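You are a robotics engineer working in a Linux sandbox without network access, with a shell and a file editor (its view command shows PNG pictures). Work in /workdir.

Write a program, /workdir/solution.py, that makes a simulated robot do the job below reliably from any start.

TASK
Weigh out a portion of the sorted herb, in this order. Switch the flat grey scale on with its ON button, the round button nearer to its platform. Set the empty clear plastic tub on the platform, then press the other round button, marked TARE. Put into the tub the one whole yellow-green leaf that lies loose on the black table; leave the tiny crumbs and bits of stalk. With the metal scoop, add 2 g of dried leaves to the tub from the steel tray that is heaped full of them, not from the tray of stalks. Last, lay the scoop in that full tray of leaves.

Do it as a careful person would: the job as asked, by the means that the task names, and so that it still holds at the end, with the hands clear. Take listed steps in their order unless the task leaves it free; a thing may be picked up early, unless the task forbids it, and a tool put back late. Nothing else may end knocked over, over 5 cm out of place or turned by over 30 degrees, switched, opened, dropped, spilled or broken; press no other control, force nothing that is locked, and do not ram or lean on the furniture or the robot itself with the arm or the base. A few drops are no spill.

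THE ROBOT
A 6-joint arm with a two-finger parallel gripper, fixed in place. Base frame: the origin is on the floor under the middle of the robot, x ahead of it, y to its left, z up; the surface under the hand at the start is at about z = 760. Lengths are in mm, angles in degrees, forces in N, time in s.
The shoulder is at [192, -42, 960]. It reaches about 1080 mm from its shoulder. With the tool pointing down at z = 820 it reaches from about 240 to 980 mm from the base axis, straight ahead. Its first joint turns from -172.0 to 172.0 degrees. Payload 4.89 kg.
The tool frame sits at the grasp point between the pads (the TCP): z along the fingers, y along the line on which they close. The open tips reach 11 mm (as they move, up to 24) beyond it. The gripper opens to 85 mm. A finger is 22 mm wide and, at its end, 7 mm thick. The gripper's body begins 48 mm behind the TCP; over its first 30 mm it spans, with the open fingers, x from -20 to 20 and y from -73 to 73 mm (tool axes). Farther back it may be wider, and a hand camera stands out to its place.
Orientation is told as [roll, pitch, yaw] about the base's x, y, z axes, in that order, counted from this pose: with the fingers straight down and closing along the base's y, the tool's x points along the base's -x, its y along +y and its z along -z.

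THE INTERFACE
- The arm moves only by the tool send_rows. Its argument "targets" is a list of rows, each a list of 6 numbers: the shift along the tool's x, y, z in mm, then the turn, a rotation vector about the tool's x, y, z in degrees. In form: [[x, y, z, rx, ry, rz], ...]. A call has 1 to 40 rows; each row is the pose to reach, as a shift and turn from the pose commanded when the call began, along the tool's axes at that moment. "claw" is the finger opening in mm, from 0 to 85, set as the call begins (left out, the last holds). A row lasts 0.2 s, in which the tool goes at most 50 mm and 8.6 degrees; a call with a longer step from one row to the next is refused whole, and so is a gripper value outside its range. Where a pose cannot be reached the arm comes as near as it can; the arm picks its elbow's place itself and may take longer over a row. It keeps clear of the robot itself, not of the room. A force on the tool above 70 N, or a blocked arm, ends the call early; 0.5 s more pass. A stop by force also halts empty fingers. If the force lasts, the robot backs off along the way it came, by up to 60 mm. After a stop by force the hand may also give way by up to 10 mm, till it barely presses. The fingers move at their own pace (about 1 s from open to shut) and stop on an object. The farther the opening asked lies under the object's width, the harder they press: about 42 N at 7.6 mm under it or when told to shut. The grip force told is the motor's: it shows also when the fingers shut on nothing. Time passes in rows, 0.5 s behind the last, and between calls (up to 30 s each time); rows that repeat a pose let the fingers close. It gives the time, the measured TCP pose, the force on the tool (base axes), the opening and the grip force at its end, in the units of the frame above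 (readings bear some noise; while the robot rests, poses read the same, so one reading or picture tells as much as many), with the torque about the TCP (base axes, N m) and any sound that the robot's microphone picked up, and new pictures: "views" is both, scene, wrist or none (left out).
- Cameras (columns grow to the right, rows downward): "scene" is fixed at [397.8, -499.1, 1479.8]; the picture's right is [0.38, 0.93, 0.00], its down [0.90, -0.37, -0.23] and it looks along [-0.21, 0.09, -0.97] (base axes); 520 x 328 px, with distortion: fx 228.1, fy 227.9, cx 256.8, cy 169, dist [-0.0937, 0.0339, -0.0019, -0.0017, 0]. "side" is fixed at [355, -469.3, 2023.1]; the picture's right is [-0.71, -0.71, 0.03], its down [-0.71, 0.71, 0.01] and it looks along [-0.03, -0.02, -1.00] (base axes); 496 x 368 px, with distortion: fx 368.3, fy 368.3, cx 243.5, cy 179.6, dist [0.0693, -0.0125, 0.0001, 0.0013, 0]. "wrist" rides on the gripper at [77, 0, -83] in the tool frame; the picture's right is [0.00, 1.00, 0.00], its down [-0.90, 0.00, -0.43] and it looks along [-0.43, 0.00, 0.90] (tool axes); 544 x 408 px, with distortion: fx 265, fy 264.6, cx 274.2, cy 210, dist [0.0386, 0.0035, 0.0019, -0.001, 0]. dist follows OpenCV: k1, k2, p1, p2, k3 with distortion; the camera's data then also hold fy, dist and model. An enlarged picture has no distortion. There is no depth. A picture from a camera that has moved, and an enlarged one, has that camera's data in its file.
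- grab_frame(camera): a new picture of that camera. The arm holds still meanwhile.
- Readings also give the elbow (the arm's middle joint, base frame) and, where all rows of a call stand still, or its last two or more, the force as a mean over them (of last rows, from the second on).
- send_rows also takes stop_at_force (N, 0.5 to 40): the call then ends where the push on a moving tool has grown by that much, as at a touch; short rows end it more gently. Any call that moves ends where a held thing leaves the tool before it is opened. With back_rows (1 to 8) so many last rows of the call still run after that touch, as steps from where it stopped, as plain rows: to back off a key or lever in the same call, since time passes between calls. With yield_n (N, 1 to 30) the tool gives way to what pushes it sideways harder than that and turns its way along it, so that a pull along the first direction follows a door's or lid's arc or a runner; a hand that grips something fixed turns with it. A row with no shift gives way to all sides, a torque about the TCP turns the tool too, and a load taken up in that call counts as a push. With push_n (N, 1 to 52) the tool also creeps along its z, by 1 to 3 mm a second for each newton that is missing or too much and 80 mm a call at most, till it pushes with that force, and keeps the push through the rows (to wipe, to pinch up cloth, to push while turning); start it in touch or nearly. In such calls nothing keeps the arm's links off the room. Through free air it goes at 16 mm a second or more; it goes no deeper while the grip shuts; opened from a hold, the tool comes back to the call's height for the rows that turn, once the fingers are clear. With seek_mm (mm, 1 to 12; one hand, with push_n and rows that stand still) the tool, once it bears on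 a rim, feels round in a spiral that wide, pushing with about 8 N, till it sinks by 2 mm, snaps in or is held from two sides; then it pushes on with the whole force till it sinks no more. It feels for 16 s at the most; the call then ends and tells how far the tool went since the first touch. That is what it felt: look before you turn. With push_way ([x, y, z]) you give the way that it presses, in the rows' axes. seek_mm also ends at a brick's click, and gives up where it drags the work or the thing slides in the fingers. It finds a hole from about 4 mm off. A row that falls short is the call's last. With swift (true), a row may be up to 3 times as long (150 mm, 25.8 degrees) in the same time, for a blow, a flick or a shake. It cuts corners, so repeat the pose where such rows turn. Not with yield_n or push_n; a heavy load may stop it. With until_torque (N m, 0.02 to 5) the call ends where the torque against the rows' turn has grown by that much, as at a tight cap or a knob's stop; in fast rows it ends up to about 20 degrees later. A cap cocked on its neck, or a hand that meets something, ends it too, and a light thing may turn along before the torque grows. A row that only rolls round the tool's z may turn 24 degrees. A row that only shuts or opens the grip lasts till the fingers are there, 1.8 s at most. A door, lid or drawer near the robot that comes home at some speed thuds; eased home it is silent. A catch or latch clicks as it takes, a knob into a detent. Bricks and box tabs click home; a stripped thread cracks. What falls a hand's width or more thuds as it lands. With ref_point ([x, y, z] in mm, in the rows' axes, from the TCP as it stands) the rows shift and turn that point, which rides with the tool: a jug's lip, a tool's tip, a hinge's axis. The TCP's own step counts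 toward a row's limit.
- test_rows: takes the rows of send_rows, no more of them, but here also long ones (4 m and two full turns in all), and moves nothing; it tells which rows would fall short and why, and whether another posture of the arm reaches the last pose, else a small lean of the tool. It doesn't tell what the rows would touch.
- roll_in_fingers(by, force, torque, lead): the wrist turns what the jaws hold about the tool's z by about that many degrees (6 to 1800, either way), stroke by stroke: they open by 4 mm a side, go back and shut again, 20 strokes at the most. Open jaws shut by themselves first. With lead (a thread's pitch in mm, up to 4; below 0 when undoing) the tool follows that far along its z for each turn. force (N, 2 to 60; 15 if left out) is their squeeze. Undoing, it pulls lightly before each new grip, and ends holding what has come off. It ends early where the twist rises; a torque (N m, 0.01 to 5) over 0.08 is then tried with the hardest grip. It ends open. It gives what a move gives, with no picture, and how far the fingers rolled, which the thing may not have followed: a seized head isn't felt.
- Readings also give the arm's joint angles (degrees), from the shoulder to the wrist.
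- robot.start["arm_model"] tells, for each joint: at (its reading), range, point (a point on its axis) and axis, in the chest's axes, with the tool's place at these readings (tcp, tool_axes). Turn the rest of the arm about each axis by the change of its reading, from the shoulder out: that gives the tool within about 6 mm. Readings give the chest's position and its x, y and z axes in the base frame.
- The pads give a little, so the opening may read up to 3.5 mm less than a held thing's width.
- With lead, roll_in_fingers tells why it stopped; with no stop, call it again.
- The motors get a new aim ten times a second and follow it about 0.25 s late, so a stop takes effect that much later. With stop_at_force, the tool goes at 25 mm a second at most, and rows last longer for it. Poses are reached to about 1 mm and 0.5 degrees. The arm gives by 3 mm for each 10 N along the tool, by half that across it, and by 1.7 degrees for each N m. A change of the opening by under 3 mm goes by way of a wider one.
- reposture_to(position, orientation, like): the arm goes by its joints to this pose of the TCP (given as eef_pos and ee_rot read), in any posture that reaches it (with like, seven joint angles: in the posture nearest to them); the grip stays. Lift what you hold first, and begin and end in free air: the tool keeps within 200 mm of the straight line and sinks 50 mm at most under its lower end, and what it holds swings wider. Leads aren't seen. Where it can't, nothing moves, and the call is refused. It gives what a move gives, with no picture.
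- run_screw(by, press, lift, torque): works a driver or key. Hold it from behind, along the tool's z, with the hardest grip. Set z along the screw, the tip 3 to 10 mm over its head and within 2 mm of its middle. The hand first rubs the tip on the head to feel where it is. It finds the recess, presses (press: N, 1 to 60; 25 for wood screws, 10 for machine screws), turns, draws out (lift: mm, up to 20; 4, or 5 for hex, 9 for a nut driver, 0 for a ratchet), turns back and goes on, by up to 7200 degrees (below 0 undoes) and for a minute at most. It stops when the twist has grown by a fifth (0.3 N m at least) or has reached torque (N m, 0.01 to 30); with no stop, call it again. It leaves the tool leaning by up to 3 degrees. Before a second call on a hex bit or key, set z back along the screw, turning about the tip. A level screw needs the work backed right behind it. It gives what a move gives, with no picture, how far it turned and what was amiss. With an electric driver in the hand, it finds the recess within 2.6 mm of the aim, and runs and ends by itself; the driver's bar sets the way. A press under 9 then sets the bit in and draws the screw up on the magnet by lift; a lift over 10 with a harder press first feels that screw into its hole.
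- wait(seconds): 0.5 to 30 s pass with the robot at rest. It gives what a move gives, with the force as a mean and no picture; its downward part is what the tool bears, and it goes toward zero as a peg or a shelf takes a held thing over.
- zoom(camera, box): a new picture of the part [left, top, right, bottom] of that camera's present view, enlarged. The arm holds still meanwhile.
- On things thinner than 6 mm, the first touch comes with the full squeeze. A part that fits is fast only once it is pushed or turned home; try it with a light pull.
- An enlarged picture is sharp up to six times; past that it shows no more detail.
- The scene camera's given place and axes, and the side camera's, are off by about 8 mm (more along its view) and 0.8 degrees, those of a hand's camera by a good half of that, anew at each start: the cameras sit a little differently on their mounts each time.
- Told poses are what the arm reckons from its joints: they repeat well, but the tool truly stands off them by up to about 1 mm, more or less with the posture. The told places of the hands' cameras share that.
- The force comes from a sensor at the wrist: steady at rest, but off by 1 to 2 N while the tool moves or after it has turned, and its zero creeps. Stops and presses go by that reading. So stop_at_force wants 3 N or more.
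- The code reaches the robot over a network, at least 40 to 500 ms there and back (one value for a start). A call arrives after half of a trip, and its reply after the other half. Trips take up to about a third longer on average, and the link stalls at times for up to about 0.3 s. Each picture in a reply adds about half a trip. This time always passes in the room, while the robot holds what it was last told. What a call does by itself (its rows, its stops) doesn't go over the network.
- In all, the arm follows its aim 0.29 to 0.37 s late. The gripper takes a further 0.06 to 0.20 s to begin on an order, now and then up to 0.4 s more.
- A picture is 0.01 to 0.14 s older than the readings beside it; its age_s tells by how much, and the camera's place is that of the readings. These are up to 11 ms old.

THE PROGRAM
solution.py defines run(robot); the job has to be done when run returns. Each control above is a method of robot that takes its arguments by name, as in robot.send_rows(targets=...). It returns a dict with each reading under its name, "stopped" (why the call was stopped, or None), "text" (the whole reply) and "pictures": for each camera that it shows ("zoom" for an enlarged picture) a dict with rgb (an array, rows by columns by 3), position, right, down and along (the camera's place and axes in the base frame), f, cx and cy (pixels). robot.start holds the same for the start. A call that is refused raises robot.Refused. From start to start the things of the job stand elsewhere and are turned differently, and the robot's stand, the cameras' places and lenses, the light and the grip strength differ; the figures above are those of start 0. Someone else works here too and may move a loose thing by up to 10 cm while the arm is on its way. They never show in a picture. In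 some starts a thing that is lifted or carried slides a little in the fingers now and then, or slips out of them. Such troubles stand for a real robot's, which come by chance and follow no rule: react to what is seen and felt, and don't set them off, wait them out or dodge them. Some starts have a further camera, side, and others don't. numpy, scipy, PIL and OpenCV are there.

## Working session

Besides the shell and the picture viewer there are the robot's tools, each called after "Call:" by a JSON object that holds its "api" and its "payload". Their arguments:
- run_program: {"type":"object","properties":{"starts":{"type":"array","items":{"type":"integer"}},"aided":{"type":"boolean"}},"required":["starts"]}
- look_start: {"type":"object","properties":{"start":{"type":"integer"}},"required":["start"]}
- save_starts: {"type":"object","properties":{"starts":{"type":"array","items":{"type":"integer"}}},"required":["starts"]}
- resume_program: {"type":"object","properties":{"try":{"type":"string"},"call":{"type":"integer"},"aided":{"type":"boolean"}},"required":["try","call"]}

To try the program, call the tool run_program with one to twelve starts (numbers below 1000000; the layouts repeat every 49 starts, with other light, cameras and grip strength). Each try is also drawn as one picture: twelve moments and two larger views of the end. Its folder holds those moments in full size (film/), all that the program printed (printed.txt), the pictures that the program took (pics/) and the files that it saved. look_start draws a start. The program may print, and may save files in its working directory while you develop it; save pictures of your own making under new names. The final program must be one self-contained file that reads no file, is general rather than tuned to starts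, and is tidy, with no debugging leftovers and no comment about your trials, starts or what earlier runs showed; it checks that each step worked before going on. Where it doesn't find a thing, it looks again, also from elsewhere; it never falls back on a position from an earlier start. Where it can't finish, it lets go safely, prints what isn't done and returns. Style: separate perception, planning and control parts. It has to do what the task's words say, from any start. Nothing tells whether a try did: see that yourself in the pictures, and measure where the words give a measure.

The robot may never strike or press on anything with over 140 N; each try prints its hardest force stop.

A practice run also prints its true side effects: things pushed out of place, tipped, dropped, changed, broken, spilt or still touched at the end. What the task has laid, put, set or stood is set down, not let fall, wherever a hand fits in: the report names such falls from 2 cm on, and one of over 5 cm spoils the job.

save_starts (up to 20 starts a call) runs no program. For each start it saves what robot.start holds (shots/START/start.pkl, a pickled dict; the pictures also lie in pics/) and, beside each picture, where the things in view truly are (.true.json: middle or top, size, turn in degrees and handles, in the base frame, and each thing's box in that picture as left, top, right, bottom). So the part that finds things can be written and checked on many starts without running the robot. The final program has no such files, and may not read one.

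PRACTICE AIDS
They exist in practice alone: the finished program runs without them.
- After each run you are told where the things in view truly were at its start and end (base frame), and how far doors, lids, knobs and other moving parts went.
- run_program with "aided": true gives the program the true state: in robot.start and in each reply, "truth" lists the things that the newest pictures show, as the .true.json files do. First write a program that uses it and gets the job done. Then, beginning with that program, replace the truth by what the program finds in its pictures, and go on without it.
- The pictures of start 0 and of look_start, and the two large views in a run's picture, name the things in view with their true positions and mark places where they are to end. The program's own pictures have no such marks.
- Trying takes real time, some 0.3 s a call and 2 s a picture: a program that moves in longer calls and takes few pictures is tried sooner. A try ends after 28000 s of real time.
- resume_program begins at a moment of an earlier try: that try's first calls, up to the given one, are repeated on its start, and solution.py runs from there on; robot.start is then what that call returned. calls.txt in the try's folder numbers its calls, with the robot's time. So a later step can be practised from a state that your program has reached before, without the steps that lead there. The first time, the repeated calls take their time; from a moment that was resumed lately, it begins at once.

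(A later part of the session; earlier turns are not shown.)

```bash
cd /workdir && cat src/d_planning.py
```

```text
# ======================================================================================================
# Planning
# ======================================================================================================

def twist_between(begin, end):
    """The turn about the vertical from one pose to another, the short way round."""
    quaternion = Rotation.from_matrix(end.axes @ begin.axes.T).as_quat()
    return wrap(2 * np.degrees(np.arctan2(quaternion[2], quaternion[3])))


def glide(begin, end, speed=45.0, spin=8.0, pivot=(0, 0, 0), long_way=False, ease=False):
    """Poses after `begin` up to `end`, `speed` mm and `spin` degrees apart; the tool's `pivot` goes straight."""
    twist = twist_between(begin, end)
    swing = Rotation.from_matrix(turn("z", -twist) @ end.axes @ begin.axes.T).as_rotvec()
    if long_way:
        twist -= np.copysign(360.0, twist)
    first, last = begin.at(pivot), end.at(pivot)
    angle = np.hypot(twist, np.degrees(np.linalg.norm(swing)))
    way = np.linalg.norm(last - first) + np.radians(angle) * np.linalg.norm(pivot)
    count = max(1, int(np.ceil(max(way / speed, angle / spin) * (np.pi / 2 if ease else 1))))
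    parts = np.arange(1, count + 1) / count
    poses = []
    for part in (1 - np.cos(np.pi * parts)) / 2 if ease else parts:
        axes = turn("z", twist * part) @ Rotation.from_rotvec(swing * part).as_matrix() @ begin.axes
        poses.append(Pose(first + (last - first) * part - axes @ pivot, axes))
    return poses


def sketch(begin, end, long_way=False):
    """A way in few poses, enough to test it."""
    return glide(begin, end, speed=250, spin=35, long_way=long_way)


def viewpoints(point, heading, distance):
    """Tool poses from which the hand's camera sees a point above the fingers, the most wanted first."""
    sight = turn("y", -12.5) @ UP
    for swerve in (0, 30, -30, 60, -60):
        for lean in (12.5, 0, -12, -25):
            axes = tool_axes(heading + swerve, lean)
            yield Pose(point - axes @ (sight * distance + LENS_IN_TOOL), axes)


@dataclass
class Block:
    """The room that a thing takes up above the table, in its own frame; with a wall it is open inside."""
    place: Place
    x: tuple
    y: tuple
    height: float
    rounding: float = 10.0
    wall: float = np.inf

    def beside(self, points):
        """How far points lie outside the footprint."""
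        local = Place(self.place.x, self.place.y, yaw=self.place.yaw).local(points)
        beyond = np.abs(local[..., :2] - [np.mean(self.x), np.mean(self.y)])
        beyond -= np.array([np.ptp(self.x), np.ptp(self.y)]) / 2 - self.rounding
        return np.linalg.norm(np.maximum(beyond, 0), axis=-1) + np.minimum(beyond.max(axis=-1), 0) - self.rounding

    def gaps(self, points):
        beside = self.beside(points)
        return np.maximum.reduce([beside, -beside - self.wall, points[..., 2] - TABLE_Z - self.height])


def clearance(points, blocks):
    return min((float(block.gaps(points).min()) for block in blocks), default=np.inf)


def scale_block(scale):
    return Block(scale, (-148, 85), (-83, 83), PLATFORM_HEIGHT)


def tub_block(tub):
    return Block(tub, (-74, 74), (-94, 94), tub.z - TABLE_Z + TUB_HEIGHT, 24, wall=12)


def tray_block(tray):
    return Block(tray, (-160, 160), (-113, 113), 45, 30, wall=17)


def scoop_blocks(scoop):
    return [Block(scoop, (0, 102), (-30, 30), 35), Block(scoop, (-67, 0), (-11, 11), 33)]


def hand_points(opening):
    """Points on the outside of the gripper and its camera, in the tool frame."""
    half = opening / 2
    depths, thick = (-200, -100, -71, -27, 2, 24), (50, 45, 20, 17, 11, 11)
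    wide = (50, 50, 71, half + 33, half + 15, half + 7)
    rings = [box_corners(np.interp(z, depths, thick) * np.linspace(-1, 1, 3),
                         np.interp(z, depths, wide) * np.linspace(-1, 1, 9), (z,)) for z in range(24, -201, -8)]
    return np.vstack(rings + [box_corners((50, 75, 100), (-30, 0, 30), (-68, -105))])


@dataclass
class Grasp:
    """How to take a thing: the tool's pose at it, the way back from there, and where to carry it."""
    pose: Pose
    opening: float
    back: np.ndarray
    onward: list
    cost: float = 0.0
    final: bool = True

    def backed(self, distance):
        return self.pose.shifted(self.back * distance)

    @property
    def overhead(self):
        return Pose(self.pose.position + UP * 150, tool_axes(heading_of(self.pose.axes[:, 0])))

    @property
    def path(self):
        """The whole way, with a turn to either side that keeps it off the ends of the wrist's range."""
        turned = [Pose(self.pose.position, turn("z", angle) @ self.pose.axes) for angle in (-7, 7)]
        return [self.overhead, self.backed(110)] + turned + self.onward

    def following(self, old, new):
        """The same grasp on a thing that has been seen a little off its old place."""
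        change = Place(*new.origin, new.yaw).pose @ Place(*old.origin, old.yaw).pose.inverse
        return replace(self, pose=change @ self.pose, back=change.axes @ self.back)


def cheapest_first(grasps):
    return sorted(grasps, key=lambda grasp: grasp.cost)


def tub_grasps(tub, scale):
    """Pinches of a wall of the tub, each with the way to the platform; walls toward the robot come first."""
    grasps = []
    for wall in (0, 90, 180, 270):
        grip = toward(wall) * (TUB_HALF[wall // 90 % 2] - 3.3) + UP * TUB_HEIGHT
        for side in (-1, 1):
            hold = Pose(grip, tool_axes(wall + 90 * side, 0, 13 * side))
            pose = tub.pose @ hold
            for yaw in (scale.yaw, scale.yaw + 180):
                goal = Place(scale.x, scale.y, TABLE_Z + PLATFORM_HEIGHT, yaw).pose @ hold
                above = goal.shifted(UP * 22)
                lifted = Pose(np.r_[pose.position[:2], max(above.position[2], pose.position[2] + 25)], pose.axes)
                cost = (scale.local(pose.position)[0] + 0.3 * scale.local(goal.position)[0]
                        + 0.4 * abs(wrap(yaw - tub.yaw)) + 20 * (wall % 180 > 0) + 5 * side)
                grasps.append(Grasp(pose, 38, -pose.axes[:, 2], [lifted] + sketch(lifted, above) + [goal], cost))
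    return cheapest_first(grasps)


def free_spot(scale):
    """Open table beside the scale, where the scoop can be turned round or laid down."""
    return Place(*scale.at([-50, 280, 0])[:2], TABLE_Z + SCOOP_DEPTH, scale.yaw + 90)


def way_into_the_open(pose, hand, scale, blocks):
    """The short slide over the table that takes the hand farthest from other things."""
    def merit(slide):
        blocked = min(clearance(pose.shifted(slide * part).at(hand), blocks) for part in (0.3, 0.6, 1)) < 0
        spot = pose.position + slide
        room = min(block.beside(spot) for block in blocks)
        return min(room, 80) - 0.1 * np.linalg.norm(spot - free_spot(scale).origin) - 1000 * blocked

    return max((toward(heading) * 55 for heading in range(0, 360, 30)), key=merit)


def leaf_opening(skew):
    return 16 + np.hypot(LEAF_WIDTH * np.cos(np.radians(skew)), LEAF_LENGTH * np.sin(np.radians(skew)))


def leaf_pinches(leaf, tub, blocks):
    """Pinches across the leaf's width, each with the way into the tub."""
    for skew in (0, 12, -12, 180, 192, 168):
        pose = Pose(leaf.origin + UP * 27, tool_axes(leaf.yaw + skew))
        room = clearance(pose.at(hand_points(leaf_opening(skew))), blocks)
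        if room > 2:
            lifted = Pose(np.r_[pose.position[:2], tub.z + TUB_HEIGHT + 31], pose.axes)
            above = Pose(np.r_[tub.at([0, -28, 0])[:2], lifted.position[2]], pose.axes)
            cost = abs(wrap(skew, 180)) + 12 * max(0, 7 - room) + 0.05 * abs(wrap(leaf.yaw + skew - tub.yaw - 150))
            yield Grasp(pose, leaf_opening(skew), UP, [lifted, above, above.shifted(-UP * 40)], cost)


def leaf_drags(leaf, scale, blocks):
    """Places for the fingertips on a leaf that has no room for a pinch, each with a slide into the open."""
    for skew in range(0, 360, 15):
        for lean, aside in ((0, 0), (12, 0), (-12, 0), (-25, 0), (-25, 10)):
            axes = tool_axes(leaf.yaw + skew, lean)
            tips = leaf.origin + toward(leaf.yaw + skew) * aside + UP * (14 + abs(lean) / 6)
            pose = Pose(tips - axes[:, 2] * 24, axes)
            room = clearance(pose.shifted(-UP * 6).at(hand_points(leaf_opening(skew))), blocks)
            if room > 0:
                slide = way_into_the_open(pose.shifted(-UP * 6), hand_points(0), scale, blocks)
                cost = (50 + abs(lean) + 3 * aside + 6 * max(0, 10 - room)
                        + 0.1 * abs(wrap(leaf.yaw + skew - scale.yaw - 150)))
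                yield Grasp(pose, leaf_opening(skew), -axes[:, 2], [pose.shifted(slide)], cost, final=False)


def leaf_grasps(leaf, tub, scale, blocks):
    return cheapest_first([*leaf_pinches(leaf, tub, blocks), *leaf_drags(leaf, scale, blocks)])


WORKING_LEAN = 40.0
SEATING_PUSH = 10.0
HANDLE_OPENING, BOWL_OPENING = 34.0, 78.0


def off_the_table(pose, opening):
    too_low = TABLE_Z + 2 - pose.at(hand_points(opening))[:, 2].min()
    return pose.shifted(UP * max(too_low, 0))


def handle_grip(scoop, lean, skew=0.0, tilt=0.0, raised=0.0):
    """The tool's pose on the scoop's handle, a seating push short of the back plate."""
    behind = 1 + SEATING_PUSH + 23.5 * abs(np.sin(np.radians(lean))) + 11 * np.cos(np.radians(lean))
    frame = turn("ZYX", [scoop.yaw + skew, scoop.pitch, tilt])
    spot = scoop.at([-behind, 0, SCOOP_NECK[2]]) + (6 + raised) * frame[:, 2]
    return off_the_table(Pose(spot, frame @ tool_axes(0, lean)), HANDLE_OPENING)


def bowl_grip(scoop, along, about):
    """The tool's pose across the two rims of the scoop's bowl."""
    frame = turn("ZYX", [scoop.yaw, scoop.pitch, wrap(scoop.roll, 180)])
    return off_the_table(Pose(scoop.at([along, 0, 0]) + 7 * frame[:, 2], frame @ tool_axes(about)), BOWL_OPENING)


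def scoop_grips(scoop):
    """Each grip is (pose, opening, cost). Only the leaning grip on the handle, which costs least, can dig."""
    upturned = abs(wrap(scoop.roll)) > 90
    for skew in (0, 6, -6, 12, -12):
        if lies_flat(scoop):
            yield handle_grip(scoop, WORKING_LEAN, skew), HANDLE_OPENING, 3 * abs(skew)
        for lean, tilt, cost in ((0, 0, 200), (0, 20, 250), (0, -20, 250), (-20, 0, 300)):
            for raised in (0, 6, 12):
                yield handle_grip(scoop, lean, skew, tilt, raised), HANDLE_OPENING, cost + 3 * abs(skew) + 12 * raised
    if abs(wrap(scoop.roll, 180)) < 45:
        for along, cost in ((24, 0), (40, 20), (10, 30)):
            for about in (0, 180):
                yield bowl_grip(scoop, along, about), BOWL_OPENING, (330 if upturned else 150) + cost + about / 4


def scoop_grasps(scoop, scale, blocks):
    """Grips on the scoop, each with the way to open table: the one to work with, else one to move it first."""
    def stays_over_bench(pose):
        wrist = pose.at([0, 0, -300])
        from_scale = np.linalg.norm(scale.local(wrist)[:2])
        return from_scale < max(460, scoop.distance(scale) + 60) and np.hypot(*wrist[:2]) > 300

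    solids = [replace(block, wall=np.inf) for block in blocks]
    grasps = []
    for pose, opening, cost in scoop_grips(scoop):
        room = clearance(pose.at(hand_points(opening)), blocks)
        if room <= 0:
            continue
        flat = replace(scoop, pitch=0, roll=0)
        parked = free_spot(scale).pose @ flat.pose.inverse @ pose
        held = np.vstack([(pose.inverse @ scoop.pose).at(SCOOP_POINTS), hand_points(opening - 14)])
        for long_way in (False, True):
            for lift in (25, 50, 85):
                lifted = pose.shifted(UP * lift)
                above = parked.shifted(UP * (lift + max(pose.position[2] - parked.position[2], 0)))
                way = glide(lifted, above, 30, 12, long_way=long_way)
                if lift == 85 or min(clearance(step.at(held), solids) for step in [lifted] + way) > 12:
                    break
            if all(stays_over_bench(step) for step in [lifted] + way):
                grasps.append(Grasp(pose, opening, UP, [lifted] + sketch(lifted, above, long_way),
                                    cost + 30 * max(0, 7 - room) + 10 * long_way, final=cost < 100))
    return cheapest_first(grasps)


def rolling_over(scale):
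    """From an upright grip on the handle: the hand rolls so far that an upturned scoop tips onto its bowl."""
    spot = scale.at([-130, 260, 0])
    rolled = tool_axes(scale.yaw + 90, 0, 75)
    return [Pose(spot + UP * 110, tool_axes(scale.yaw + 90)), Pose(spot + UP * 110, rolled),
            Pose(spot + UP * 56, rolled)]


def sits_well(hold):
    """Whether the scoop is near enough to the working grip."""
    ideal = turn("y", -WORKING_LEAN) @ turn("x", 180)
    return angle_between(hold.axes, ideal) < 34 and abs(Scooping(hold).lean - WORKING_LEAN) < 18


class Scooping:
    """Ways for the tool that holds the scoop, told by where the scoop's lip is and how far it points down."""

    DIG_HEADING, EMPTY_HEADING, POUR_HEADING = 70.0, 165.0, 97.0
    LEAN_RANGE = (-72.0, 50.0)

    def __init__(self, hold):
        self.lip = hold.at(SCOOP_LIP)
        self.lean = float(np.degrees(np.arctan2(hold.axes[2, 0], hold.axes[0, 0])))

    def pose(self, frame, lip, pitch, heading):
        axes = tool_axes(frame.yaw + heading, np.clip(self.lean - pitch, *self.LEAN_RANGE))
        return Pose(frame.at(lip) - axes @ self.lip, axes)

    def through(self, begin, frame, *legs):
        """Each leg is (lip, pitch, heading, mm a row)."""
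        poses = [begin]
        for lip, pitch, heading, speed in legs:
            poses += glide(poses[-1], self.pose(frame, lip, pitch, heading), speed, min(7.0, 1.5 + speed / 4),
                           self.lip, ease=speed > 30)
        return poses[1:]

    def over_tray(self, begin, tray, side=0):
        """To the place above the heap; from low down, first straight up to above the tray's rim."""
        lip = tray.local(begin.at(self.lip))
        rising = [(np.r_[lip[:2], 75], -5, heading_of(begin.axes[:, 0]) - tray.yaw, 20)] * bool(lip[2] < 60)
        return self.through(begin, tray, *rising, ([-50 + 15 * side, 30, 105], -5, self.DIG_HEADING, 25))

    def dig(self, begin, tray, spot, stroke, height):
        """Down to `height` in the heap, `stroke` mm along through it to a spot, and up with the bowl level."""
        def leg(part, height, pitch, speed):
            return np.r_[spot, height] + toward(self.DIG_HEADING) * stroke * part, pitch, self.DIG_HEADING, speed

        return self.through(begin, tray, leg(-0.8, 95, 20, 30), leg(-0.8, 46, 35, 20), leg(-0.55, height, 35, 5),
                            leg(0, height, 30, 7), leg(0.2, 55, 0, 6), ([-50, 35, 100], -15, self.DIG_HEADING, 20))

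    def empty(self, begin, tray):
        """Tips the bowl out over the heap, with the hand swung toward the robot and away from the tall jar."""
        return self.through(begin, tray, ([-50, -25, 70], self.lean - 5, 80, 22),
                            ([-50, -25, 62], self.lean + 25, self.EMPTY_HEADING, 22),
                            ([-40, -25, 62], 120, self.EMPTY_HEADING, 22))

    def come_up(self, begin, tray):
        return self.through(begin, tray, ([-50, -25, 62], self.lean + 25, self.EMPTY_HEADING, 22),
                            ([-50, -25, 70], self.lean - 5, 80, 22))

    def hover(self, begin, scale, speed):
        """Level over the tub, where the camera sees the display beside the scoop."""
        return self.through(begin, scale, ([5, 20, 115], -3, 62, speed))

    def tip_out(self, begin, scale):
        """Tips the bowl past upright, with its lip just over the middle of the tub."""
        return self.through(begin, scale, ([0, 12, 88], 35, self.POUR_HEADING, 20),
                            ([0, 7, 72], 65, self.POUR_HEADING, 20), ([0, 0, 75], 115, self.POUR_HEADING, 20))

    def tip_back(self, begin, scale):
        return self.through(begin, scale, ([0, 12, 92], 45, self.POUR_HEADING, 25))

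    def park(self, begin, scale):
        """Up clear of things, then over to the free spot and down to just above the table."""
        here, spot = scale.local(begin.at(self.lip)), np.array([-50, 380, 42])
        height = here[2] if np.linalg.norm(here[:2] - spot[:2]) < 60 else max(here[2], 110)
        rising = glide(begin, begin.shifted(UP * (height - here[2])), 20)
        return rising + self.through(rising[-1], scale, (np.r_[spot[:2], height], 0, 90, 25), (spot, 0, 90, 15))

    def lay(self, begin, tray):
        """Level over the heap, with the handle and the fingers inside the tray's rim."""
        return self.through(begin, tray, ([55, 42, 105], 0, 30, 35), ([55, 42, 48], 0, 30, 20))


def shaking(pose, offset, times=3):
    return [pose.shifted(offset * sign) for sign in (1, -1) * times + (0,)]


def thickest_spot(points, avoid):
    """Where points lie closest together, at least a hand's pinch away from a spot if that can be."""
    points = points[::7]
    if not len(points):
        raise StepFailed("no leaves were seen in the tub")
    apart = np.linalg.norm(points[:, None] - points, axis=2)
    clear = np.linalg.norm(points - avoid, axis=1).clip(max=42)
    return points[np.argmax((apart < 13).sum(axis=1) + 10 * clear)]


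def pinch_in_tub(tub, spot):
    """The tool's pose just over the tub's floor for a pinch at a spot; the fingers close along the tub."""
    x, y = np.clip(tub.local(spot)[:2], (-42, -32), (42, 32))
    return Pose(tub.at([x, y, 36]), tool_axes(tub.yaw + 180))


class Portion:
    """Tells how much may still be added. Loads are known by the area that they cover on the scoop.

    The display rounds to whole grams and shows anything under two as zero, so it hides how near the goal is.
    """

    GRAMS = 2
    LEAST_AREA_PER_GRAM = 1050.0
    SMALL_LOAD = 500.0

    def __init__(self):
        self.most_in_tub = 0.15

    def add(self, load):
        self.most_in_tub += load / self.LEAST_AREA_PER_GRAM

    def note(self, shown):
        self.most_in_tub = float(np.clip(self.most_in_tub, shown - 0.5, max(shown, 1) + 0.5))

    @property
    def largest_load(self):
        return (self.GRAMS + 0.4 - self.most_in_tub) * self.LEAST_AREA_PER_GRAM

    @property
    def has_room(self):
        return self.largest_load > self.SMALL_LOAD


def dig_for(load):
    """The stroke and the height of the lip with which a dig takes up somewhat less than a load."""
    sizes = (0, 500, 950, 2350)
    return float(np.interp(load, sizes, (6, 8, 10, 45))), float(np.interp(load, sizes, (26, 20, 13, 12)))
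```

```bash
cd /workdir && cat src/e_control.py src/g_run.py
```

```text
# ======================================================================================================
# Control
# ======================================================================================================

class StepFailed(Exception):
    """A step of the job could not be brought to its end."""


class Mishap(Exception):
    """A try at a step went wrong; the step may be tried again."""


class FellShort(Mishap):
    """The arm could not reach a pose."""


class Arm:
    """Moves the tool between poses in the base frame and keeps track of the commanded pose."""

    MAX_ROWS = 40

    def __init__(self, robot):
        self.robot = robot
        self.reply = robot.start
        self.pose = pose_of(robot.start)
        self.holding = False

    @property
    def width(self):
        return self.reply["width"]

    def _rows(self, poses):
        relative = [self.pose.inverse @ pose for pose in poses]
        return np.array([np.r_[step.position, Rotation.from_matrix(step.axes).as_rotvec(degrees=True)]
                         for step in relative])

    def can_follow(self, poses):
        """The test takes a row's turn as it is written, so turns are counted on past half a circle."""
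        rows, last = self._rows(poses), np.zeros(3)
        for row in rows:
            axis = row[3:] / max(np.linalg.norm(row[3:]), 1e-9)
            row[3:] += 360 * axis * np.round((last - row[3:]) @ axis / 360)
            last = row[3:]
        try:
            return "would fall short" not in self.robot.test_rows(targets=rows.tolist())["text"]
        except self.robot.Refused:
            return False

    def way_round(self, goal, *onward):
        """Whether the arm must turn the long way round to a pose and go on from there; None if it cannot."""
        for long_way in (False, True) if abs(twist_between(self.pose, goal)) > 10 else (False,):
            if self.can_follow(sketch(self.pose, goal, long_way) + list(onward)):
                return long_way
        return None

    def follow(self, poses, views=None, **options):
        """Runs through the poses. Returns False if a touch that was asked for ends the way early."""
        for first in range(0, len(poses), self.MAX_ROWS):
            batch = poses[first:first + self.MAX_ROWS]
            if views and first + self.MAX_ROWS >= len(poses):
                options["views"] = views
            begin, self.reply = self.pose, self.robot.send_rows(targets=self._rows(batch).tolist(), **options)
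            self.pose = pose_of(self.reply)
            why = self.reply["stopped"]
            if why and "left the tool" in why:
                self.lose_hold()
            if why and "stop_at_force" in options:
                if "row's line" in why:
                    self.pose = self._nearest_on([begin] + batch)
                return False
            if why:
                raise Mishap(why)
            if "out of reach" in self.reply["text"]:
                raise FellShort("a pose was out of reach")
            astray = (np.linalg.norm(self.pose.position - batch[-1].position) > 2
                      or angle_between(self.pose.axes, batch[-1].axes) > 1)
            if not astray or np.linalg.norm(self.reply["wrist_force"]) > 4:
                self.pose = batch[-1]
        return True

    def lose_hold(self):
        self.holding = False
        raise Mishap("what the fingers held slipped out of them")

    def _nearest_on(self, path):
        nearest = []
        for begin, end in zip(path, path[1:]):
            step = end.position - begin.position
            part = np.clip((self.pose.position - begin.position) @ step / max(step @ step, 1e-9), 0, 1)
            nearest.append(Pose(begin.position + step * part, end.axes))
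        return min(nearest, key=lambda pose: np.linalg.norm(pose.position - self.pose.position))

    def move(self, *goals, speed=45.0, spin=8.0, **options):
        poses = [self.pose]
        for goal in goals:
            poses += glide(poses[-1], goal, speed, spin)
        return self.follow(poses[1:], **options)

    def travel(self, goal, *onward, **options):
        """Goes through free air to a pose from which `onward` can follow; returns False if there is no way."""
        begin, long_way = self.pose, self.way_round(goal, *onward)
        try:
            return long_way is not None and self.follow(glide(begin, goal, long_way=long_way), **options)
        except FellShort:
            self.follow(glide(self.pose, begin, long_way=long_way and self.way_round(begin)))
            return False

    def shift(self, offset, **options):
        return self.move(self.pose.shifted(offset), **options)

    def rise_to(self, height, **options):
        if self.pose.position[2] < height:
            self.shift(UP * (height - self.pose.position[2]), **options)

    def touch(self, offset, force, speed=2.0):
        """Moves slowly by at most `offset`; returns whether the tool met something."""
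        return not self.shift(offset, speed=speed, stop_at_force=force)

    def grip(self, opening):
        self.follow([self.pose] * 2, claw=opening)
        return self.width

    def pause(self, seconds):
        self.reply = self.robot.wait(seconds=seconds)


class Eye:
    """The camera on the hand."""

    def __init__(self, arm):
        self.arm = arm
        self.mount = np.zeros(6)

    def _view(self, picture):
        return View(picture, pose_of(self.arm.reply), self.arm.width, self.mount)

    def view(self):
        """The picture that came with the last move, or else a new one."""
        picture = self.arm.reply["pictures"].get("wrist")
        return self._view(picture) if picture else self.fresh_view()

    def fresh_view(self):
        return self._view(self.arm.robot.grab_frame(camera="wrist")["pictures"]["wrist"])

    def enlarged(self, view, point, half):
        """A new, enlarged picture of what lies within `half` mm of a point in the present view."""
        middle, extent = view.project(point), np.array([4 / 3, 1]) * half / view.mm_per_pixel(point)
        box = np.r_[np.clip(middle - extent, 0, view.size - 40), np.clip(middle + extent, 40, view.size)]
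        return self._view(self.arm.robot.zoom(camera="wrist", box=[int(edge) for edge in box])["pictures"]["zoom"])

    def look_at(self, point, heading, distance, **options):
        """Brings the camera over a point and returns the view; None if the arm gets nowhere near."""
        self.arm.rise_to(TABLE_Z + 130)
        for pose in viewpoints(point, heading, distance):
            if self.arm.travel(pose, views="wrist", **options):
                return self.view()
        return None


def run(robot):
    job = Job(robot)
    for number, (_, step) in enumerate(job.steps):
        try:
            step()
        except (StepFailed, Mishap, robot.Refused) as trouble:
            print(f"Stopped: {trouble}. Not done: {'; '.join(name for name, _ in job.steps[number:])}.")
            try:
                job.let_go()
            except (Mishap, robot.Refused) as further:
                print(f"The hand could not be taken clear: {further}.")
            return
    print("Done: the leaf and 2 g of dried leaves are in the tub, and the scoop lies in the tray.")
```

```bash
cd /workdir && sed -n 1,290p src/f_job.py
```

```text
# ======================================================================================================
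# The job
# ======================================================================================================

TRIES = 8
MOST_LOADS = 16
BENCH = ([-90, -250, 0], [-90, 90, 0], [-90, 380, 0], [-90, -450, 0], [60, 200, 0])
DIG_SPOTS = ([-60, 10], [-10, 10], [-105, 10], [-35, 45], [-85, 45])


class Bench:
    """What is known of the things on the table, and the looks that keep it up to date."""

    def __init__(self, eye):
        self.eye = eye
        self.scale = self.tub = self.leaf = self.scoop = self.grey = None
        self.trays = []
        self.scoop_astray = False

    @property
    def tray(self):
        return self.trays[0]

    def blocks(self):
        tub = [tub_block(self.tub)] if self.tub else []
        return [scale_block(self.scale)] + [tray_block(tray) for tray in self.trays] + tub

    def taken(self, point):
        return any(block.beside(point) < 0 for block in self.blocks())

    def survey(self, start):
        self.eye.arm.rise_to(TABLE_Z + 360)
        if not any(self.study_scale(guess) for guess in self.scale_guesses(start)):
            raise StepFailed("the scale was not found")
        self.seek_trays()

    def scale_guesses(self, start):
        """Places at which the scale may be: from the fixed cameras, then from looking round with the hand."""
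        views = [View(picture) for name, picture in start["pictures"].items() if name != "wrist"]
        ahead = heading_of(self.eye.arm.pose.position)
        guesses = [find_scale(view, view.on_table(), 750) for view in views + [self.eye.view()]]
        yield from best_first(guess for guess in guesses if guess)
        for swerve in (0, -30, 30, -60, 55):
            view = self.eye.look_at(toward(ahead + swerve) * 520 + UP * TABLE_Z, ahead + swerve + 180, 480)
            guess = view and find_scale(view, view.on_table(), 500)
            if guess:
                yield guess

    def study_scale(self, scale):
        """Looks at the scale from three sides, which also shows how the hand's camera sits on its mount."""
        views = []
        for heading, distance in ((180, 450), (270, 320), (180, 320), (90, 320), (90, 230)):
            view = self.eye.look_at(scale.at([-31, 0, 0]), scale.yaw + heading, distance)
            found = view and find_scale(view, scale, 130)
            if found:
                views, scale = views + [view] if found.distance(scale) < 30 else [view], found
            elif not views:
                return False
        mount, scale = calibrate(views, scale)
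        if len(views) < 3 or scale.score < 0.5:
            return False
        self.eye.mount, self.scale, self.grey = mount, scale, platform_colour(views, scale)
        return True

    def seek_trays(self):
        for spot, heading in (([170, 200, 0], 180), ([170, 300, 0], 150), ([170, 0, 0], 180), ([0, 0, 0], 180)):
            view = self.eye.look_at(self.scale.at(spot), self.scale.yaw + heading, 470)
            trays = find_trays(view, self.grey) if view else []
            if trays and trays[0].score > 0.7:
                self.trays = [tray.turned_like(self.scale) for tray in trays]
                return
        raise StepFailed("the tray of leaves was not found")

    def sweep(self):
        for heading in (180, 130, 230):
            for spot in BENCH:
                view = self.eye.look_at(self.scale.at(spot), self.scale.yaw + heading, 480, claw=85)
                if view:
                    yield view

    def seek(self, name, find, last):
        """Finds a thing from close above: where it was last seen, else anywhere on the bench."""
        def confirmed(place):
            for heading in (180, 130):
                view = self.eye.look_at(np.r_[place.origin[:2], TABLE_Z], self.scale.yaw + heading, 320, claw=85)
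                found = view and find(view, place, 170)
                if found:
                    return found
            return None

        place = last and confirmed(last)
        if place:
            return place
        for view in self.sweep():
            place = find(view, view.on_table(), 350)
            place = place and confirmed(place)
            if place:
                return place
        raise StepFailed(f"the {name} was not found")

    def find_leaf(self, view, near, reach):
        leaf = find_leaf(view, near, reach, self.grey)
        return None if leaf is None or self.taken(leaf.origin) else leaf

    def find_scoop(self, view, near, reach):
        return find_scoop(view, near, reach, self.taken)

    def study_scoop(self, near):
        """Looks from three sides for the scoop near a place, however it lies there."""
        spot, views = np.r_[near.at([25, 0, 0])[:2], TABLE_Z + 30], []
        for heading, side in ((180, 180), (120, 60), (120, 300)):
            view = self.eye.look_at(spot + toward(self.scale.yaw + side) * 45, self.scale.yaw + heading, 330, claw=85)
            if view:
                views.append(self.eye.enlarged(view, spot, 135).dim_plants(self.grey))
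        return find_fallen_scoop(views, near, 150) if views else None

    def seek_scoop(self, last):
        """Finds the scoop; one that has fallen or been tipped over need not lie flat on the table."""
        if not self.scoop_astray:
            self.scoop = self.seek("scoop", self.find_scoop, last)
            return self.scoop
        for near in (last, Place(*self.tray.at([-60, -20, 30])), self.scale, free_spot(self.scale), None):
            scoop = self.study_scoop(near or self.seek("scoop", self.find_scoop, None))
            if scoop:
                self.scoop, self.scoop_astray = scoop, not lies_flat(scoop)
                return scoop
        raise StepFailed("the scoop was not found")

    def follow_scoop(self, view, near, reach):
        if not self.scoop_astray:
            return self.find_scoop(view, near, reach)
        return accepted([refine([view.dim_plants(self.grey)], SCOOP, near, (5, 3, 2, 1.5))], 0.36)

    def check_scale(self, view):
        if not display_in_place(view, self.scale):
            self.scale = self.seek("scale", find_scale, self.scale)
            raise Mishap("the scale was not where it had been")

    def tub_is_on_platform(self):
        offset = self.scale.local(self.tub.origin)
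        return (np.abs(offset[:2]).max() < 10 and abs(offset[2] - PLATFORM_HEIGHT) < 6
                and abs(wrap(self.tub.yaw - self.scale.yaw, 180)) < 7)

    def herb_in_tub(self):
        view = self.eye.look_at(self.tub.origin, self.scale.yaw + 90, 280, claw=85)
        if view is None:
            raise StepFailed("the tub is out of reach")
        return herb_in_tub(self.eye.enlarged(view, self.tub.origin, 110), self.tub, self.grey)

    def reading_in(self, view):
        return read_display(self.eye.enlarged(view, self.scale.at(DISPLAY_MIDDLE), 62), self.scale)

    def reading(self, view=None):
        """What the display shows, in the given view if that can be, else from right above it."""
        for heading in (None, 90, 140, 200):
            if heading:
                view = self.eye.look_at(self.scale.at(DISPLAY_MIDDLE), self.scale.yaw + heading, 300)
                if view and not display_in_place(view, self.scale):
                    self.scale = find_scale(view, self.scale, 130) or self.scale
            shown = self.reading_in(view) if view else None
            if shown is not None:
                return shown
        raise StepFailed("the display could not be read")


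class Job:
    """The steps of the job. Each ends only when it has been seen to hold."""

    def __init__(self, robot):
        self.start = robot.start
        self.arm = Arm(robot)
        self.eye = Eye(self.arm)
        self.bench = Bench(self.eye)
        self.portion = Portion()
        self.hold = self.leaf_in_tub = None
        self.digs = 0

    @property
    def steps(self):
        return (("finding the scale and the trays", self.survey),
                ("switching the scale on", self.switch_on),
                ("setting the tub on the platform", self.place_tub),
                ("taring", self.tare),
                ("putting the whole leaf into the tub", self.add_leaf),
                ("adding 2 g of dried leaves", self.add_herb),
                ("laying the scoop in the tray", self.lay_scoop),
                ("checking the portion at the end", self.check_portion))

    # ---- handling --------------------------------------------------------------------------------------

    def attempt(self, action):
        """Repeats an action until it reports that it has been done."""
        reason = "it did not hold"
        for _ in range(TRIES):
            try:
                if action():
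                    return
            except Mishap as mishap:
                reason = str(mishap)
                self.let_go()
        raise StepFailed(reason)

    def let_go(self):
        """Sets down what the hand may hold and takes the hand up and clear."""
        with suppress(Mishap):
            if self.arm.holding and self.hold:
                self.arm.follow(self.scooping.park(self.arm.pose, self.bench.scale))
        with suppress(Mishap):
            if self.arm.holding:
                self.arm.touch(UP * (TABLE_Z - self.arm.pose.position[2]), 3, speed=4)
        self.release(max(self.arm.width + 14, 30))
        self.arm.rise_to(TABLE_Z + 150, speed=20)

    def take_hold(self, opening, least, most, name):
        if not least < self.arm.grip(opening) < most:
            raise Mishap(f"the fingers did not get a good hold of the {name}")
        self.arm.holding = True

    def release(self, opening):
        if self.hold:
            self.bench.scoop = Place.of(self.arm.pose @ self.hold)
            self.bench.scoop_astray |= not self.arm.holding
        self.arm.holding, self.hold = False, None
        self.arm.grip(min(opening, 85))

    def close_in(self, name, find, place, plan, seek):
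        """Brings the open fingers round a thing, watching it all the way. Returns the grasp and its place."""
        unseen = 0
        for _ in range(2 * TRIES):
            self.arm.rise_to(TABLE_Z + 120, speed=25)
            grasp = next((grasp for grasp in plan(place) if self.arm.travel(*grasp.path, claw=grasp.opening)), None)
            if grasp is None:
                raise StepFailed(f"there is no way to grip the {name}")
            for distance, leeway, swerve in ((110, 8, 8), (45, 4, 8), (0, 4, 20)):
                guard = {} if distance > 100 else dict(speed=10, stop_at_force=5)
                arrived = self.arm.move(grasp.backed(distance), views="wrist", **guard)
                seen = find(self.eye.view(), place, 130)
                if seen is None and unseen >= 2 and arrived:
                    continue
                if not (seen and arrived and seen.distance(place) < leeway and abs(wrap(seen.yaw - place.yaw)) < swerve):
                    break
                grasp, place = grasp.following(place, seen), seen
            else:
                return grasp, place
            self.arm.move(grasp.backed(110), speed=20)
            seen = seek(seen or place)
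            unseen, place = (unseen + 1 if seen.distance(place) < 4 else 0), seen
        raise Mishap(f"the fingers did not get round the {name}")

    def approach(self, name, find, place, plan):
        return self.close_in(name, find, place, plan, lambda last: self.bench.seek(name, find, last))

    def drag(self, slide):
        """Draws what lies under the fingertips over the table."""
        self.arm.grip(0)
        if self.arm.touch(-UP * 16, 3):
            self.arm.shift(slide, speed=5, push_n=4, push_way=list(-UP @ self.arm.pose.axes))
        self.arm.shift(-self.arm.pose.axes[:, 2] * 70, speed=15)

    def press(self, button):
        """Presses a button of the scale with shut fingers; returns the view from above it afterwards."""
        def over(height):
            return Pose(self.bench.scale.at(button) + UP * (24 + height), tool_axes(self.bench.scale.yaw + 90))

        self.arm.rise_to(TABLE_Z + 120)
        if not self.arm.travel(over(100), claw=0, views="wrist"):
            raise StepFailed("the button is out of reach")
        self.bench.check_scale(self.eye.view())
        self.arm.move(over(12), speed=25, views="wrist")
        self.bench.check_scale(self.eye.view())
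        self.arm.touch(-UP * 19, 6)
        self.arm.move(over(100), speed=25, views="wrist")
        return self.eye.view()

    # ---- the scale, the tub and the leaf ---------------------------------------------------------------

    def survey(self):
        self.bench.survey(self.start)

    def switch_on(self):
        def once():
            if self.bench.reading() != BLANK:
                return True
            view = self.press(ON_BUTTON)
            self.arm.pause(1.0)
            return self.bench.reading(view) != BLANK

        self.attempt(once)
```

```bash
cd /workdir && sed -n 290,545p src/f_job.py
```

```text
        self.attempt(once)

    def place_tub(self):
        bench = self.bench

        def once():
            bench.tub = bench.seek("tub", find_tub, bench.tub)
            if bench.tub_is_on_platform():
                bench.tub = bench.tub.turned_like(bench.scale)
                return True
            grasp, bench.tub = self.approach("tub", find_tub, bench.tub, lambda tub: tub_grasps(tub, bench.scale))
            self.take_hold(0, 2, 14, "tub")
            self.arm.move(grasp.onward[0], speed=15)
            self.arm.move(*grasp.onward[1:-1], speed=25, spin=6)
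            bench.tub = Place(bench.scale.x, bench.scale.y, yaw=bench.scale.yaw)
            self.arm.touch(-UP * 28, 3)
            self.release(30)
            self.arm.shift(-self.arm.pose.axes[:, 2] * 70, speed=15)
            return False

        self.attempt(once)

    def tare(self):
        def once():
            view = self.press(TARE_BUTTON)
            for _ in range(3):
                self.arm.pause(1.0)
                if self.bench.reading(view) == 0:
                    return True
                view = self.eye.view()
            return False

        if self.bench.reading() in (BLANK, 0):
            raise StepFailed("the scale does not show the tub's weight")
        self.attempt(once)

    def add_leaf(self):
        bench = self.bench

        def plan(leaf):
            return leaf_grasps(leaf, bench.tub, bench.scale, bench.blocks() + scoop_blocks(bench.scoop))

        def once():
            covered = bench.herb_in_tub() if bench.leaf else []
            if len(covered) > 300:
                self.leaf_in_tub = bench.tub.local(covered.mean(axis=0))
                return True
            bench.leaf = bench.seek("leaf", bench.find_leaf, bench.leaf)
            grasp, bench.leaf = self.approach("leaf", bench.find_leaf, bench.leaf, plan)
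            if not grasp.final:
                self.drag(grasp.onward[-1].position - grasp.pose.position)
                return False
            self.arm.touch(-UP * 8, 4)
            self.arm.shift(UP * 3)
            self.take_hold(20, LEAF_WIDTH - 1.3, LEAF_WIDTH + 2, "leaf")
            self.arm.move(*grasp.onward, speed=20)
            self.arm.touch(-UP * 8, 3)
            self.release(self.arm.width + 14)
            self.arm.shift(UP * 70, speed=20)
            return False

        bench.scoop = bench.seek("scoop", bench.find_scoop, bench.scoop)
        self.attempt(once)

    # ---- the scoop -------------------------------------------------------------------------------------

    @property
    def scooping(self):
        return Scooping(self.hold)

    def take_scoop(self):
        """Takes the scoop in the working grip and leaves it over the free spot."""
        bench = self.bench

        def plan(scoop):
            return scoop_grasps(scoop, bench.scale, bench.blocks())

        def once():
            grasp, scoop = self.close_in("scoop", bench.follow_scoop, bench.seek_scoop(bench.scoop), plan,
                                         bench.seek_scoop)
            by_handle = grasp.opening == HANDLE_OPENING
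            if by_handle:
                self.arm.grip(24)
                self.arm.shift(scoop.pose.axes[:, 0] * SEATING_PUSH, speed=2)
            self.hold = self.arm.pose.inverse @ scoop.pose
            self.take_hold(0, *((12, 24) if by_handle else (50, 66)), "scoop")
            self.arm.move(grasp.onward[0], speed=12)
            if tray_block(bench.tray).beside(scoop.at(SCOOP_LIP)) < -20:
                self.shake(12)
            self.arm.move(*grasp.onward[1:], speed=25, spin=7, views="wrist")
            if grasp.final and self.watch_scoop():
                return True
            if by_handle and abs(wrap(scoop.roll)) > 110:
                self.turn_scoop_over()
            self.let_go()
            return False

        if self.hold is None:
            self.attempt(once)

    def turn_scoop_over(self):
        upright, rolled, low = rolling_over(self.bench.scale)
        self.arm.move(upright, rolled, low, speed=20, spin=6)
        self.release(40)
        self.arm.shift(toward(self.bench.scale.yaw) * 40, speed=8)
        self.arm.move(rolled.shifted(toward(self.bench.scale.yaw) * 40), upright.shifted(UP * 30), speed=20)

    def watch_scoop(self):
        """Follows how the scoop sits in the fingers. Returns whether it still sits well."""
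        if self.arm.width < 12:
            self.arm.lose_hold()
        seen = scoop_in_hand(self.eye.view(), self.hold)
        self.hold = seen or self.hold
        return bool(seen) and sits_well(seen)

    def view_past_scoop(self):
        view = self.eye.view()
        view.hide((view.tool @ self.hold).at(SCOOP_POINTS))
        return view

    def measure_load(self):
        views = []
        for side in (-1, 1):
            self.arm.follow(self.scooping.over_tray(self.arm.pose, self.bench.tray, side), views="wrist")
            views.append(self.eye.view())
        self.watch_scoop()
        return load_area(views, self.hold, self.bench.grey)

    def shake(self, size):
        heading = heading_of(self.arm.pose.axes[:, 1]) + 90
        self.arm.follow(shaking(self.arm.pose, toward(heading) * size), swift=True)

    def reach_tray(self):
        """Brings the held scoop over the tray of leaves and returns that tray."""
        self.arm.follow(self.scooping.over_tray(self.arm.pose, self.bench.tray), views="wrist")
        self.watch_scoop()
        if has_moved(self.view_past_scoop(), TRAY, self.bench.tray):
            self.let_go()
            self.bench.seek_trays()
            raise Mishap("the tray was not where it had been")
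        return self.bench.tray

    def load_scoop(self, most):
        """Digs up leaves that cover at most `most` and returns what they cover; None if no dig gave that."""
        tray = self.reach_tray()
        aim = most
        for _ in range(TRIES):
            self.arm.follow(self.scooping.dig(self.arm.pose, tray, DIG_SPOTS[self.digs % len(DIG_SPOTS)], *dig_for(aim)))
            self.digs += 1
            self.shake(15)
            load = self.measure_load()
            if most / 4 < load <= most:
                return load
            if load > most:
                self.arm.follow(self.scooping.empty(self.arm.pose, tray))
                self.shake(10)
                self.arm.follow(self.scooping.come_up(self.arm.pose, tray))
            aim = 0.7 * min(aim, most) if load > most else aim + 150
        return None

    def hover(self, speed):
        """Holds the scoop over the tub and sees that all is in place. Returns whether the scoop sits well."""
        self.arm.follow(self.scooping.hover(self.arm.pose, self.bench.scale, speed), views="wrist")
        well = self.watch_scoop()
        if refine([self.view_past_scoop()], TUB, self.bench.tub, (4, 3, 2, 1.5), x=3, y=3, yaw=2).score < 0.42:
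            raise Mishap("the tub was not where it had been")
        return well

    def pour(self, load):
        """Carries the load to the tub and tips it in. Returns what the display then shows, if it can be read."""
        self.hover(35)
        self.portion.add(load)
        self.arm.follow(self.scooping.tip_out(self.arm.pose, self.bench.scale))
        self.shake(10)
        self.arm.follow(self.scooping.tip_back(self.arm.pose, self.bench.scale))
        well = self.hover(25)
        shown = self.bench.reading_in(self.eye.view())
        if not well:
            self.let_go()
        return shown

    def weigh(self):
        """Reads the display with a free hand, after seeing to it that the tub stands alone on the platform."""
        bench = self.bench
        if bench.scoop_astray and scale_block(bench.scale).beside(bench.seek_scoop(bench.scoop).at(SCOOP_POINTS)).min() < 20:
            self.take_scoop()
        self.let_go()
        self.place_tub()
        return bench.reading()

    def take_back(self):
        """Pinches a few dried leaves out of the tub, away from the whole leaf, and returns them to the tray."""
        bench = self.bench
        spot = thickest_spot(bench.herb_in_tub(), bench.tub.at(self.leaf_in_tub))
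        pinch = pinch_in_tub(bench.tub, spot)
        above = pinch.shifted(UP * 55)
        over_tray = Pose(bench.tray.at([-70, 0, 115]), pinch.axes)
        if not self.arm.travel(above, pinch, above, over_tray, claw=32):
            raise StepFailed("the leaves in the tub are out of reach")
        self.arm.move(pinch, speed=15, stop_at_force=3)
        self.arm.touch(-UP * 16, 3)
        self.arm.shift(UP * 4)
        self.arm.grip(0)
        self.arm.move(above, speed=15)
        self.arm.move(over_tray, over_tray.shifted(-UP * 50), speed=25)
        self.release(30)
        self.arm.rise_to(TABLE_Z + 150, speed=20)

    def add_herb(self):
        def once():
            shown = 0 if self.digs == 0 and not self.bench.scoop_astray else None
            for _ in range(MOST_LOADS):
                if shown is None or shown == BLANK or shown > Portion.GRAMS:
                    shown = self.weigh()
                if shown == BLANK:
                    raise StepFailed("the scale has gone off")
                self.portion.note(shown)
                if shown > Portion.GRAMS:
                    self.take_back()
                    continue
                if shown == Portion.GRAMS and not self.portion.has_room:
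                    return True
                self.take_scoop()
                load = self.load_scoop(self.portion.largest_load)
                if load is None and shown == Portion.GRAMS:
                    return True
                if load is None:
                    raise Mishap("the scoop took up no fitting load")
                shown = self.pour(load)
            return False

        self.attempt(once)

    def lay_scoop(self):
        bench = self.bench

        def once():
            self.take_scoop()
            tray = self.reach_tray()
            self.arm.follow(self.scooping.lay(self.arm.pose, tray))
            self.arm.touch(-UP * 32, 4, speed=4)
            self.release(HANDLE_OPENING)
            bench.scoop_astray = True
            self.arm.shift(UP * 110, speed=15)
            return tray_block(bench.tray).beside(bench.seek_scoop(bench.scoop).at(SCOOP_POINTS)).max() < 0

        self.attempt(once)

    def check_portion(self):
        self.bench.tub = self.bench.seek("tub", find_tub, self.bench.tub)
        shown = self.bench.reading()
        if not self.bench.tub_is_on_platform() or shown != Portion.GRAMS:
            raise StepFailed(f"the display shows {shown} g" if shown != Portion.GRAMS else "the tub has shifted")
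```

```bash
cd /workdir && cat dev/aid2.py dev/r3.py dev/inj.py dev/x5.py; cat tools/lg.sh; cat tools/rec.py
```

```text
import pickle, time
LOG=open('log.txt','w')
def log(*a):
    LOG.write(' '.join(str(np.round(x,2).tolist()) if isinstance(x,(np.ndarray,float)) else str(x) for x in a)+'\n'); LOG.flush()
def _short(x):
    if isinstance(x,Place): return f'P({x.x:.0f},{x.y:.0f},{x.z-760:.0f} y{x.yaw:.0f} p{x.pitch:.0f} r{x.roll:.0f} s{x.score:.2f})'
    if isinstance(x,Pose): return f'Pose{x.position.round(1).tolist()}{Rotation.from_matrix(x.axes).as_euler("xyz",degrees=True).round(1).tolist()}'
    if isinstance(x,(list,tuple)): return '['+','.join(_short(y) for y in x[:4])+']'
    if isinstance(x,Grasp): return f'Grasp({_short(x.pose)} c{x.cost:.0f} f{x.final})'
    if isinstance(x,np.ndarray): return str(x.round(1).tolist())[:80]
    if isinstance(x,float): return f'{x:.2f}'
    return str(x)[:60] if not isinstance(x,View) else 'view'
class Spy:
    now=0; n=0; npic=0
    def __init__(s,robot): s.r=robot; s.start=robot.start; s.Refused=robot.Refused
    def __getattr__(s,k):
        def f(**kw):
            Spy.n+=1
            try: r=getattr(s.r,k)(**kw)
            except s.Refused as e: log('   refused',k,str(e)[:150]); raise
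            Spy.now=r.get('time_s',Spy.now); Spy.npic+=bool(r.get('pictures'))
            if k=='send_rows' and 'out of reach' in r['text']: log('   REACH',r['text'][max(0,r['text'].index('out of reach')-60):][:200].replace('\n',' '),r['joint angles'])
            if k=='test_rows' and 'would fall' in r['text']: log('     no:',r['text'][r['text'].index('would fall'):][:110].replace('\n',' '))
            if r.get('stopped'): log('   stop:',r['stopped'][:90],r['eef_pos'],r['wrist_force'])
            if 'heard' in r.get('text',''): log('   ',[l for l in r['text'].splitlines() if l.startswith('heard')])
            return r
        return f
def _traced(name,f,enter=False):
    def g(*a,**k):
        if enter: log(f'{Spy.now:.0f}s #{Spy.n} > {name}',*[x for x in a if isinstance(x,str)])
        try: r=f(*a,**k)
        except Exception as e: log(f'{Spy.now:.0f}s #{Spy.n} {name} raised',repr(e)); raise
        if not enter or r is not None: log(f'{Spy.now:.0f}s #{Spy.n} p{Spy.npic}   {name} =',_short(r))
        return r
    return g
for _n in ('calibrate','find_tub','find_fallen_scoop','find_leaf','find_trays','read_display','scoop_in_hand','has_moved','load_area'):
    globals()[_n]=_traced(_n,globals()[_n])
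for _c,_ns in ((Job,'survey switch_on place_tub tare add_leaf add_herb lay_scoop check_portion let_go close_in press load_scoop pour weigh take_back turn_scoop_over'),(Bench,'seek seek_trays study_scoop check_scale follow_scoop')):
    for _n in _ns.split():
        if hasattr(_c,_n): setattr(_c,_n,_traced(_n,getattr(_c,_n),_n not in ('check_scale','follow_scoop')))
Arm.grip=_traced('grip',Arm.grip)
_mi=Mishap.__init__
def _m(s,*a): _mi(s,*a); log('MISHAP',*a)
Mishap.__init__=_m
REC=[]
_vinit=View.__init__
def _vi(s,picture,tool=None,opening=85.0,mount=np.zeros(6)):
    _vinit(s,picture,tool,opening,mount); s.args=({k:v for k,v in picture.items() if k!='rgb'},tool and tuple(tool),opening,mount)
View.__init__=_vi
def keep(tag,v,**k):
    k={n:(('Place',vars(x)) if isinstance(x,Place) else ('Pose',tuple(x)) if isinstance(x,Pose) else x) for n,x in k.items()}
    REC.append(dict(tag=tag,png=cv2.imencode('.png',v.rgb[...,::-1])[1].tobytes(),args=v.args,**k))
    pickle.dump(REC,open('rec.pkl','wb'))
_run=run; JOB=[]; SUM=[]
_ji=Job.__init__
def _j(s,r): _ji(s,r); JOB.append(s)
Job.__init__=_j
_la=load_area
def load_area(vs,h,g):
    a=_la(vs,h,g); n=len(REC)
    for i,v in enumerate(vs): keep(f'load{n}_{i}',v,hold=h,grey=g,load=a,tray=JOB[0].bench.tray)
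    SUM.append(round(a)); return a
_ri=Bench.reading_in
def _r(s,v):
    g=_ri(s,v)
    if JOB[0].hold:
        keep(f'hover{len(REC)}',v,hold=JOB[0].hold,tub=s.tub,scale=s.scale,shown=g); SUM.append(f'={g}')
    return g
Bench.reading_in=_r
_ff=find_fallen_scoop
def find_fallen_scoop(vs,near,reach):
    p=_ff(vs,near,reach); n=len(REC)
    for i,v in enumerate(vs): keep(f'fallen{n}_{i}',v,near=near,found=p,grey=JOB[0].bench.grey)
    return p
def run(robot):
    _run(Spy(robot)); b=JOB[0].bench
    try: SUM.append(f'area {len(b.herb_in_tub())-638:.0f}')
    except Exception: pass
    print(*SUM)
_fo=Arm.follow; INJ=dict(left=3,rng=None,due=None)
def _follow(s,poses,views=None,**o):
    j=JOB[0]
    if INJ['rng'] is None:
        INJ['rng']=np.random.default_rng(int(j.start['pictures']['wrist']['rgb'].sum())+SEED); INJ['due']=int(INJ['rng'].uniform(20,230))
    if s.holding and j.hold and 'claw' not in o and INJ['left']>0 and INJ.get('on',0)+(Scooping(j.hold).lean>25)>0:
        k=INJ['due']; INJ['due']-=len(poses)
        if k<len(poses):
            INJ['left']-=1; INJ['due']=int(INJ['rng'].uniform(20,230))
            if k>0 and not _fo(s,poses[:k],**o): return False
            w=s.width; lip=j.bench.scale.local(s.pose.at(Scooping(j.hold).lip)); log('INJECT',lip,_short(Place.of(s.pose@j.hold))); SUM.append('DROP%s'%lip.round().astype(int).tolist())
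            _fo(s,poses[max(k,0):max(k,0)+3],claw=min(85,w+25),**{a:b for a,b in o.items() if a=='swift'}); _fo(s,[s.pose]*2,claw=0)
            s.lose_hold()
    return _fo(s,poses,views,**o)
Arm.follow=_follow
SEED=0
def sc_truth(arm):
    r=arm.reply
    t=[t for t in r.get('truth',[]) if t['name']=='tea scoop']
    if not t: return 'none'
    c=np.array(t[0].get('centre',t[0].get('middle'))); return '%.0f'%(c[2]-pose_of(r).position[2])
def run(robot):
    job=Job(Spy(robot)); arm=job.arm; b=job.bench
    job.survey()
    for kind in KINDS:
        out=[]
        try:
            job.take_scoop() if not lies_flat(b.scoop or Place(0,0)) or b.scoop.distance(free_spot(b.scale))>60 else None
            job.let_go()
            def plan(s):
                P=GRIPS[kind](s); return [Grasp(P[0],P[1],UP,[P[0].shifted(UP*25)])]
            grasp,s=job.close_in('scoop',b.follow_scoop,b.seek_scoop(b.scoop),plan,b.seek_scoop)
            if kind.startswith('h'): arm.grip(24); arm.shift(s.pose.axes[:,0]*SEATING_PUSH,speed=2)
            job.hold=arm.pose.inverse@s.pose; job.take_hold(0,10,70,'scoop'); out.append(f"w{arm.width} g{arm.reply['gripper_force']}")
            arm.shift(UP*25,speed=12,views='wrist'); out.append(sc_truth(arm)); keep(f'{kind}{len(REC)}',job.eye.view(),hold=job.hold)
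            arm.shift(UP*55,speed=20,views='wrist'); out.append(sc_truth(arm))
            for i in range(10):
                arm.shift(b.scale.pose.axes[:,0]*(-120 if i%2==0 else 120),speed=25,views='wrist'); out.append(sc_truth(arm))
                if i%4==3: job.shake(15)
            keep(f'{kind}{len(REC)}',job.eye.view(),hold=job.hold); out.append(f'w{arm.width}')
        except (Mishap,StepFailed) as e: out.append(str(e)[:25])
        print(kind,*out); job.let_go()
def _bowl(s,lean,along):
    frame=turn('ZYX',[s.yaw,0,0]); return off_the_table(Pose(s.at([along,0,0])-UP*10,frame@tool_axes(0,lean)),60).shifted(-UP*3),BOWL_OPENING
GRIPS=dict(h40=lambda s:(handle_grip(s,40),HANDLE_OPENING),b40=lambda s:_bowl(s,40,8),h20=lambda s:(handle_grip(s,20),HANDLE_OPENING))
KINDS=('h40','b40','h40','b40','h20')
#!/bin/sh
# lg.sh run_dir from_regex nlines
grep -v '^     no:' runs/$1/log.txt | sed -n "/$2/,\$p" | head -${3:-40} | cut -c1-${4:-170}
exec(open('/workdir/tools/pv.py').read())
def recs(run):
    out={}
    for r in pickle.load(open(f'/workdir/runs/{run}/rec.pkl','rb')):
        for n,x in list(r.items()):
            if isinstance(x,tuple) and len(x)==2 and isinstance(x[0],str): r[n]=Place(**x[1]) if x[0]=='Place' else Pose(*x[1])
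        p,tool,op,mount=r['args']; p=dict(p,rgb=cv2.imdecode(np.frombuffer(r['png'],np.uint8),1)[...,::-1].copy())
        r['v']=View(p,tool and Pose(*tool),op,mount); out[r['tag']]=r
    return out
def B(r): return r['v'].rgb[...,::-1].copy()
```

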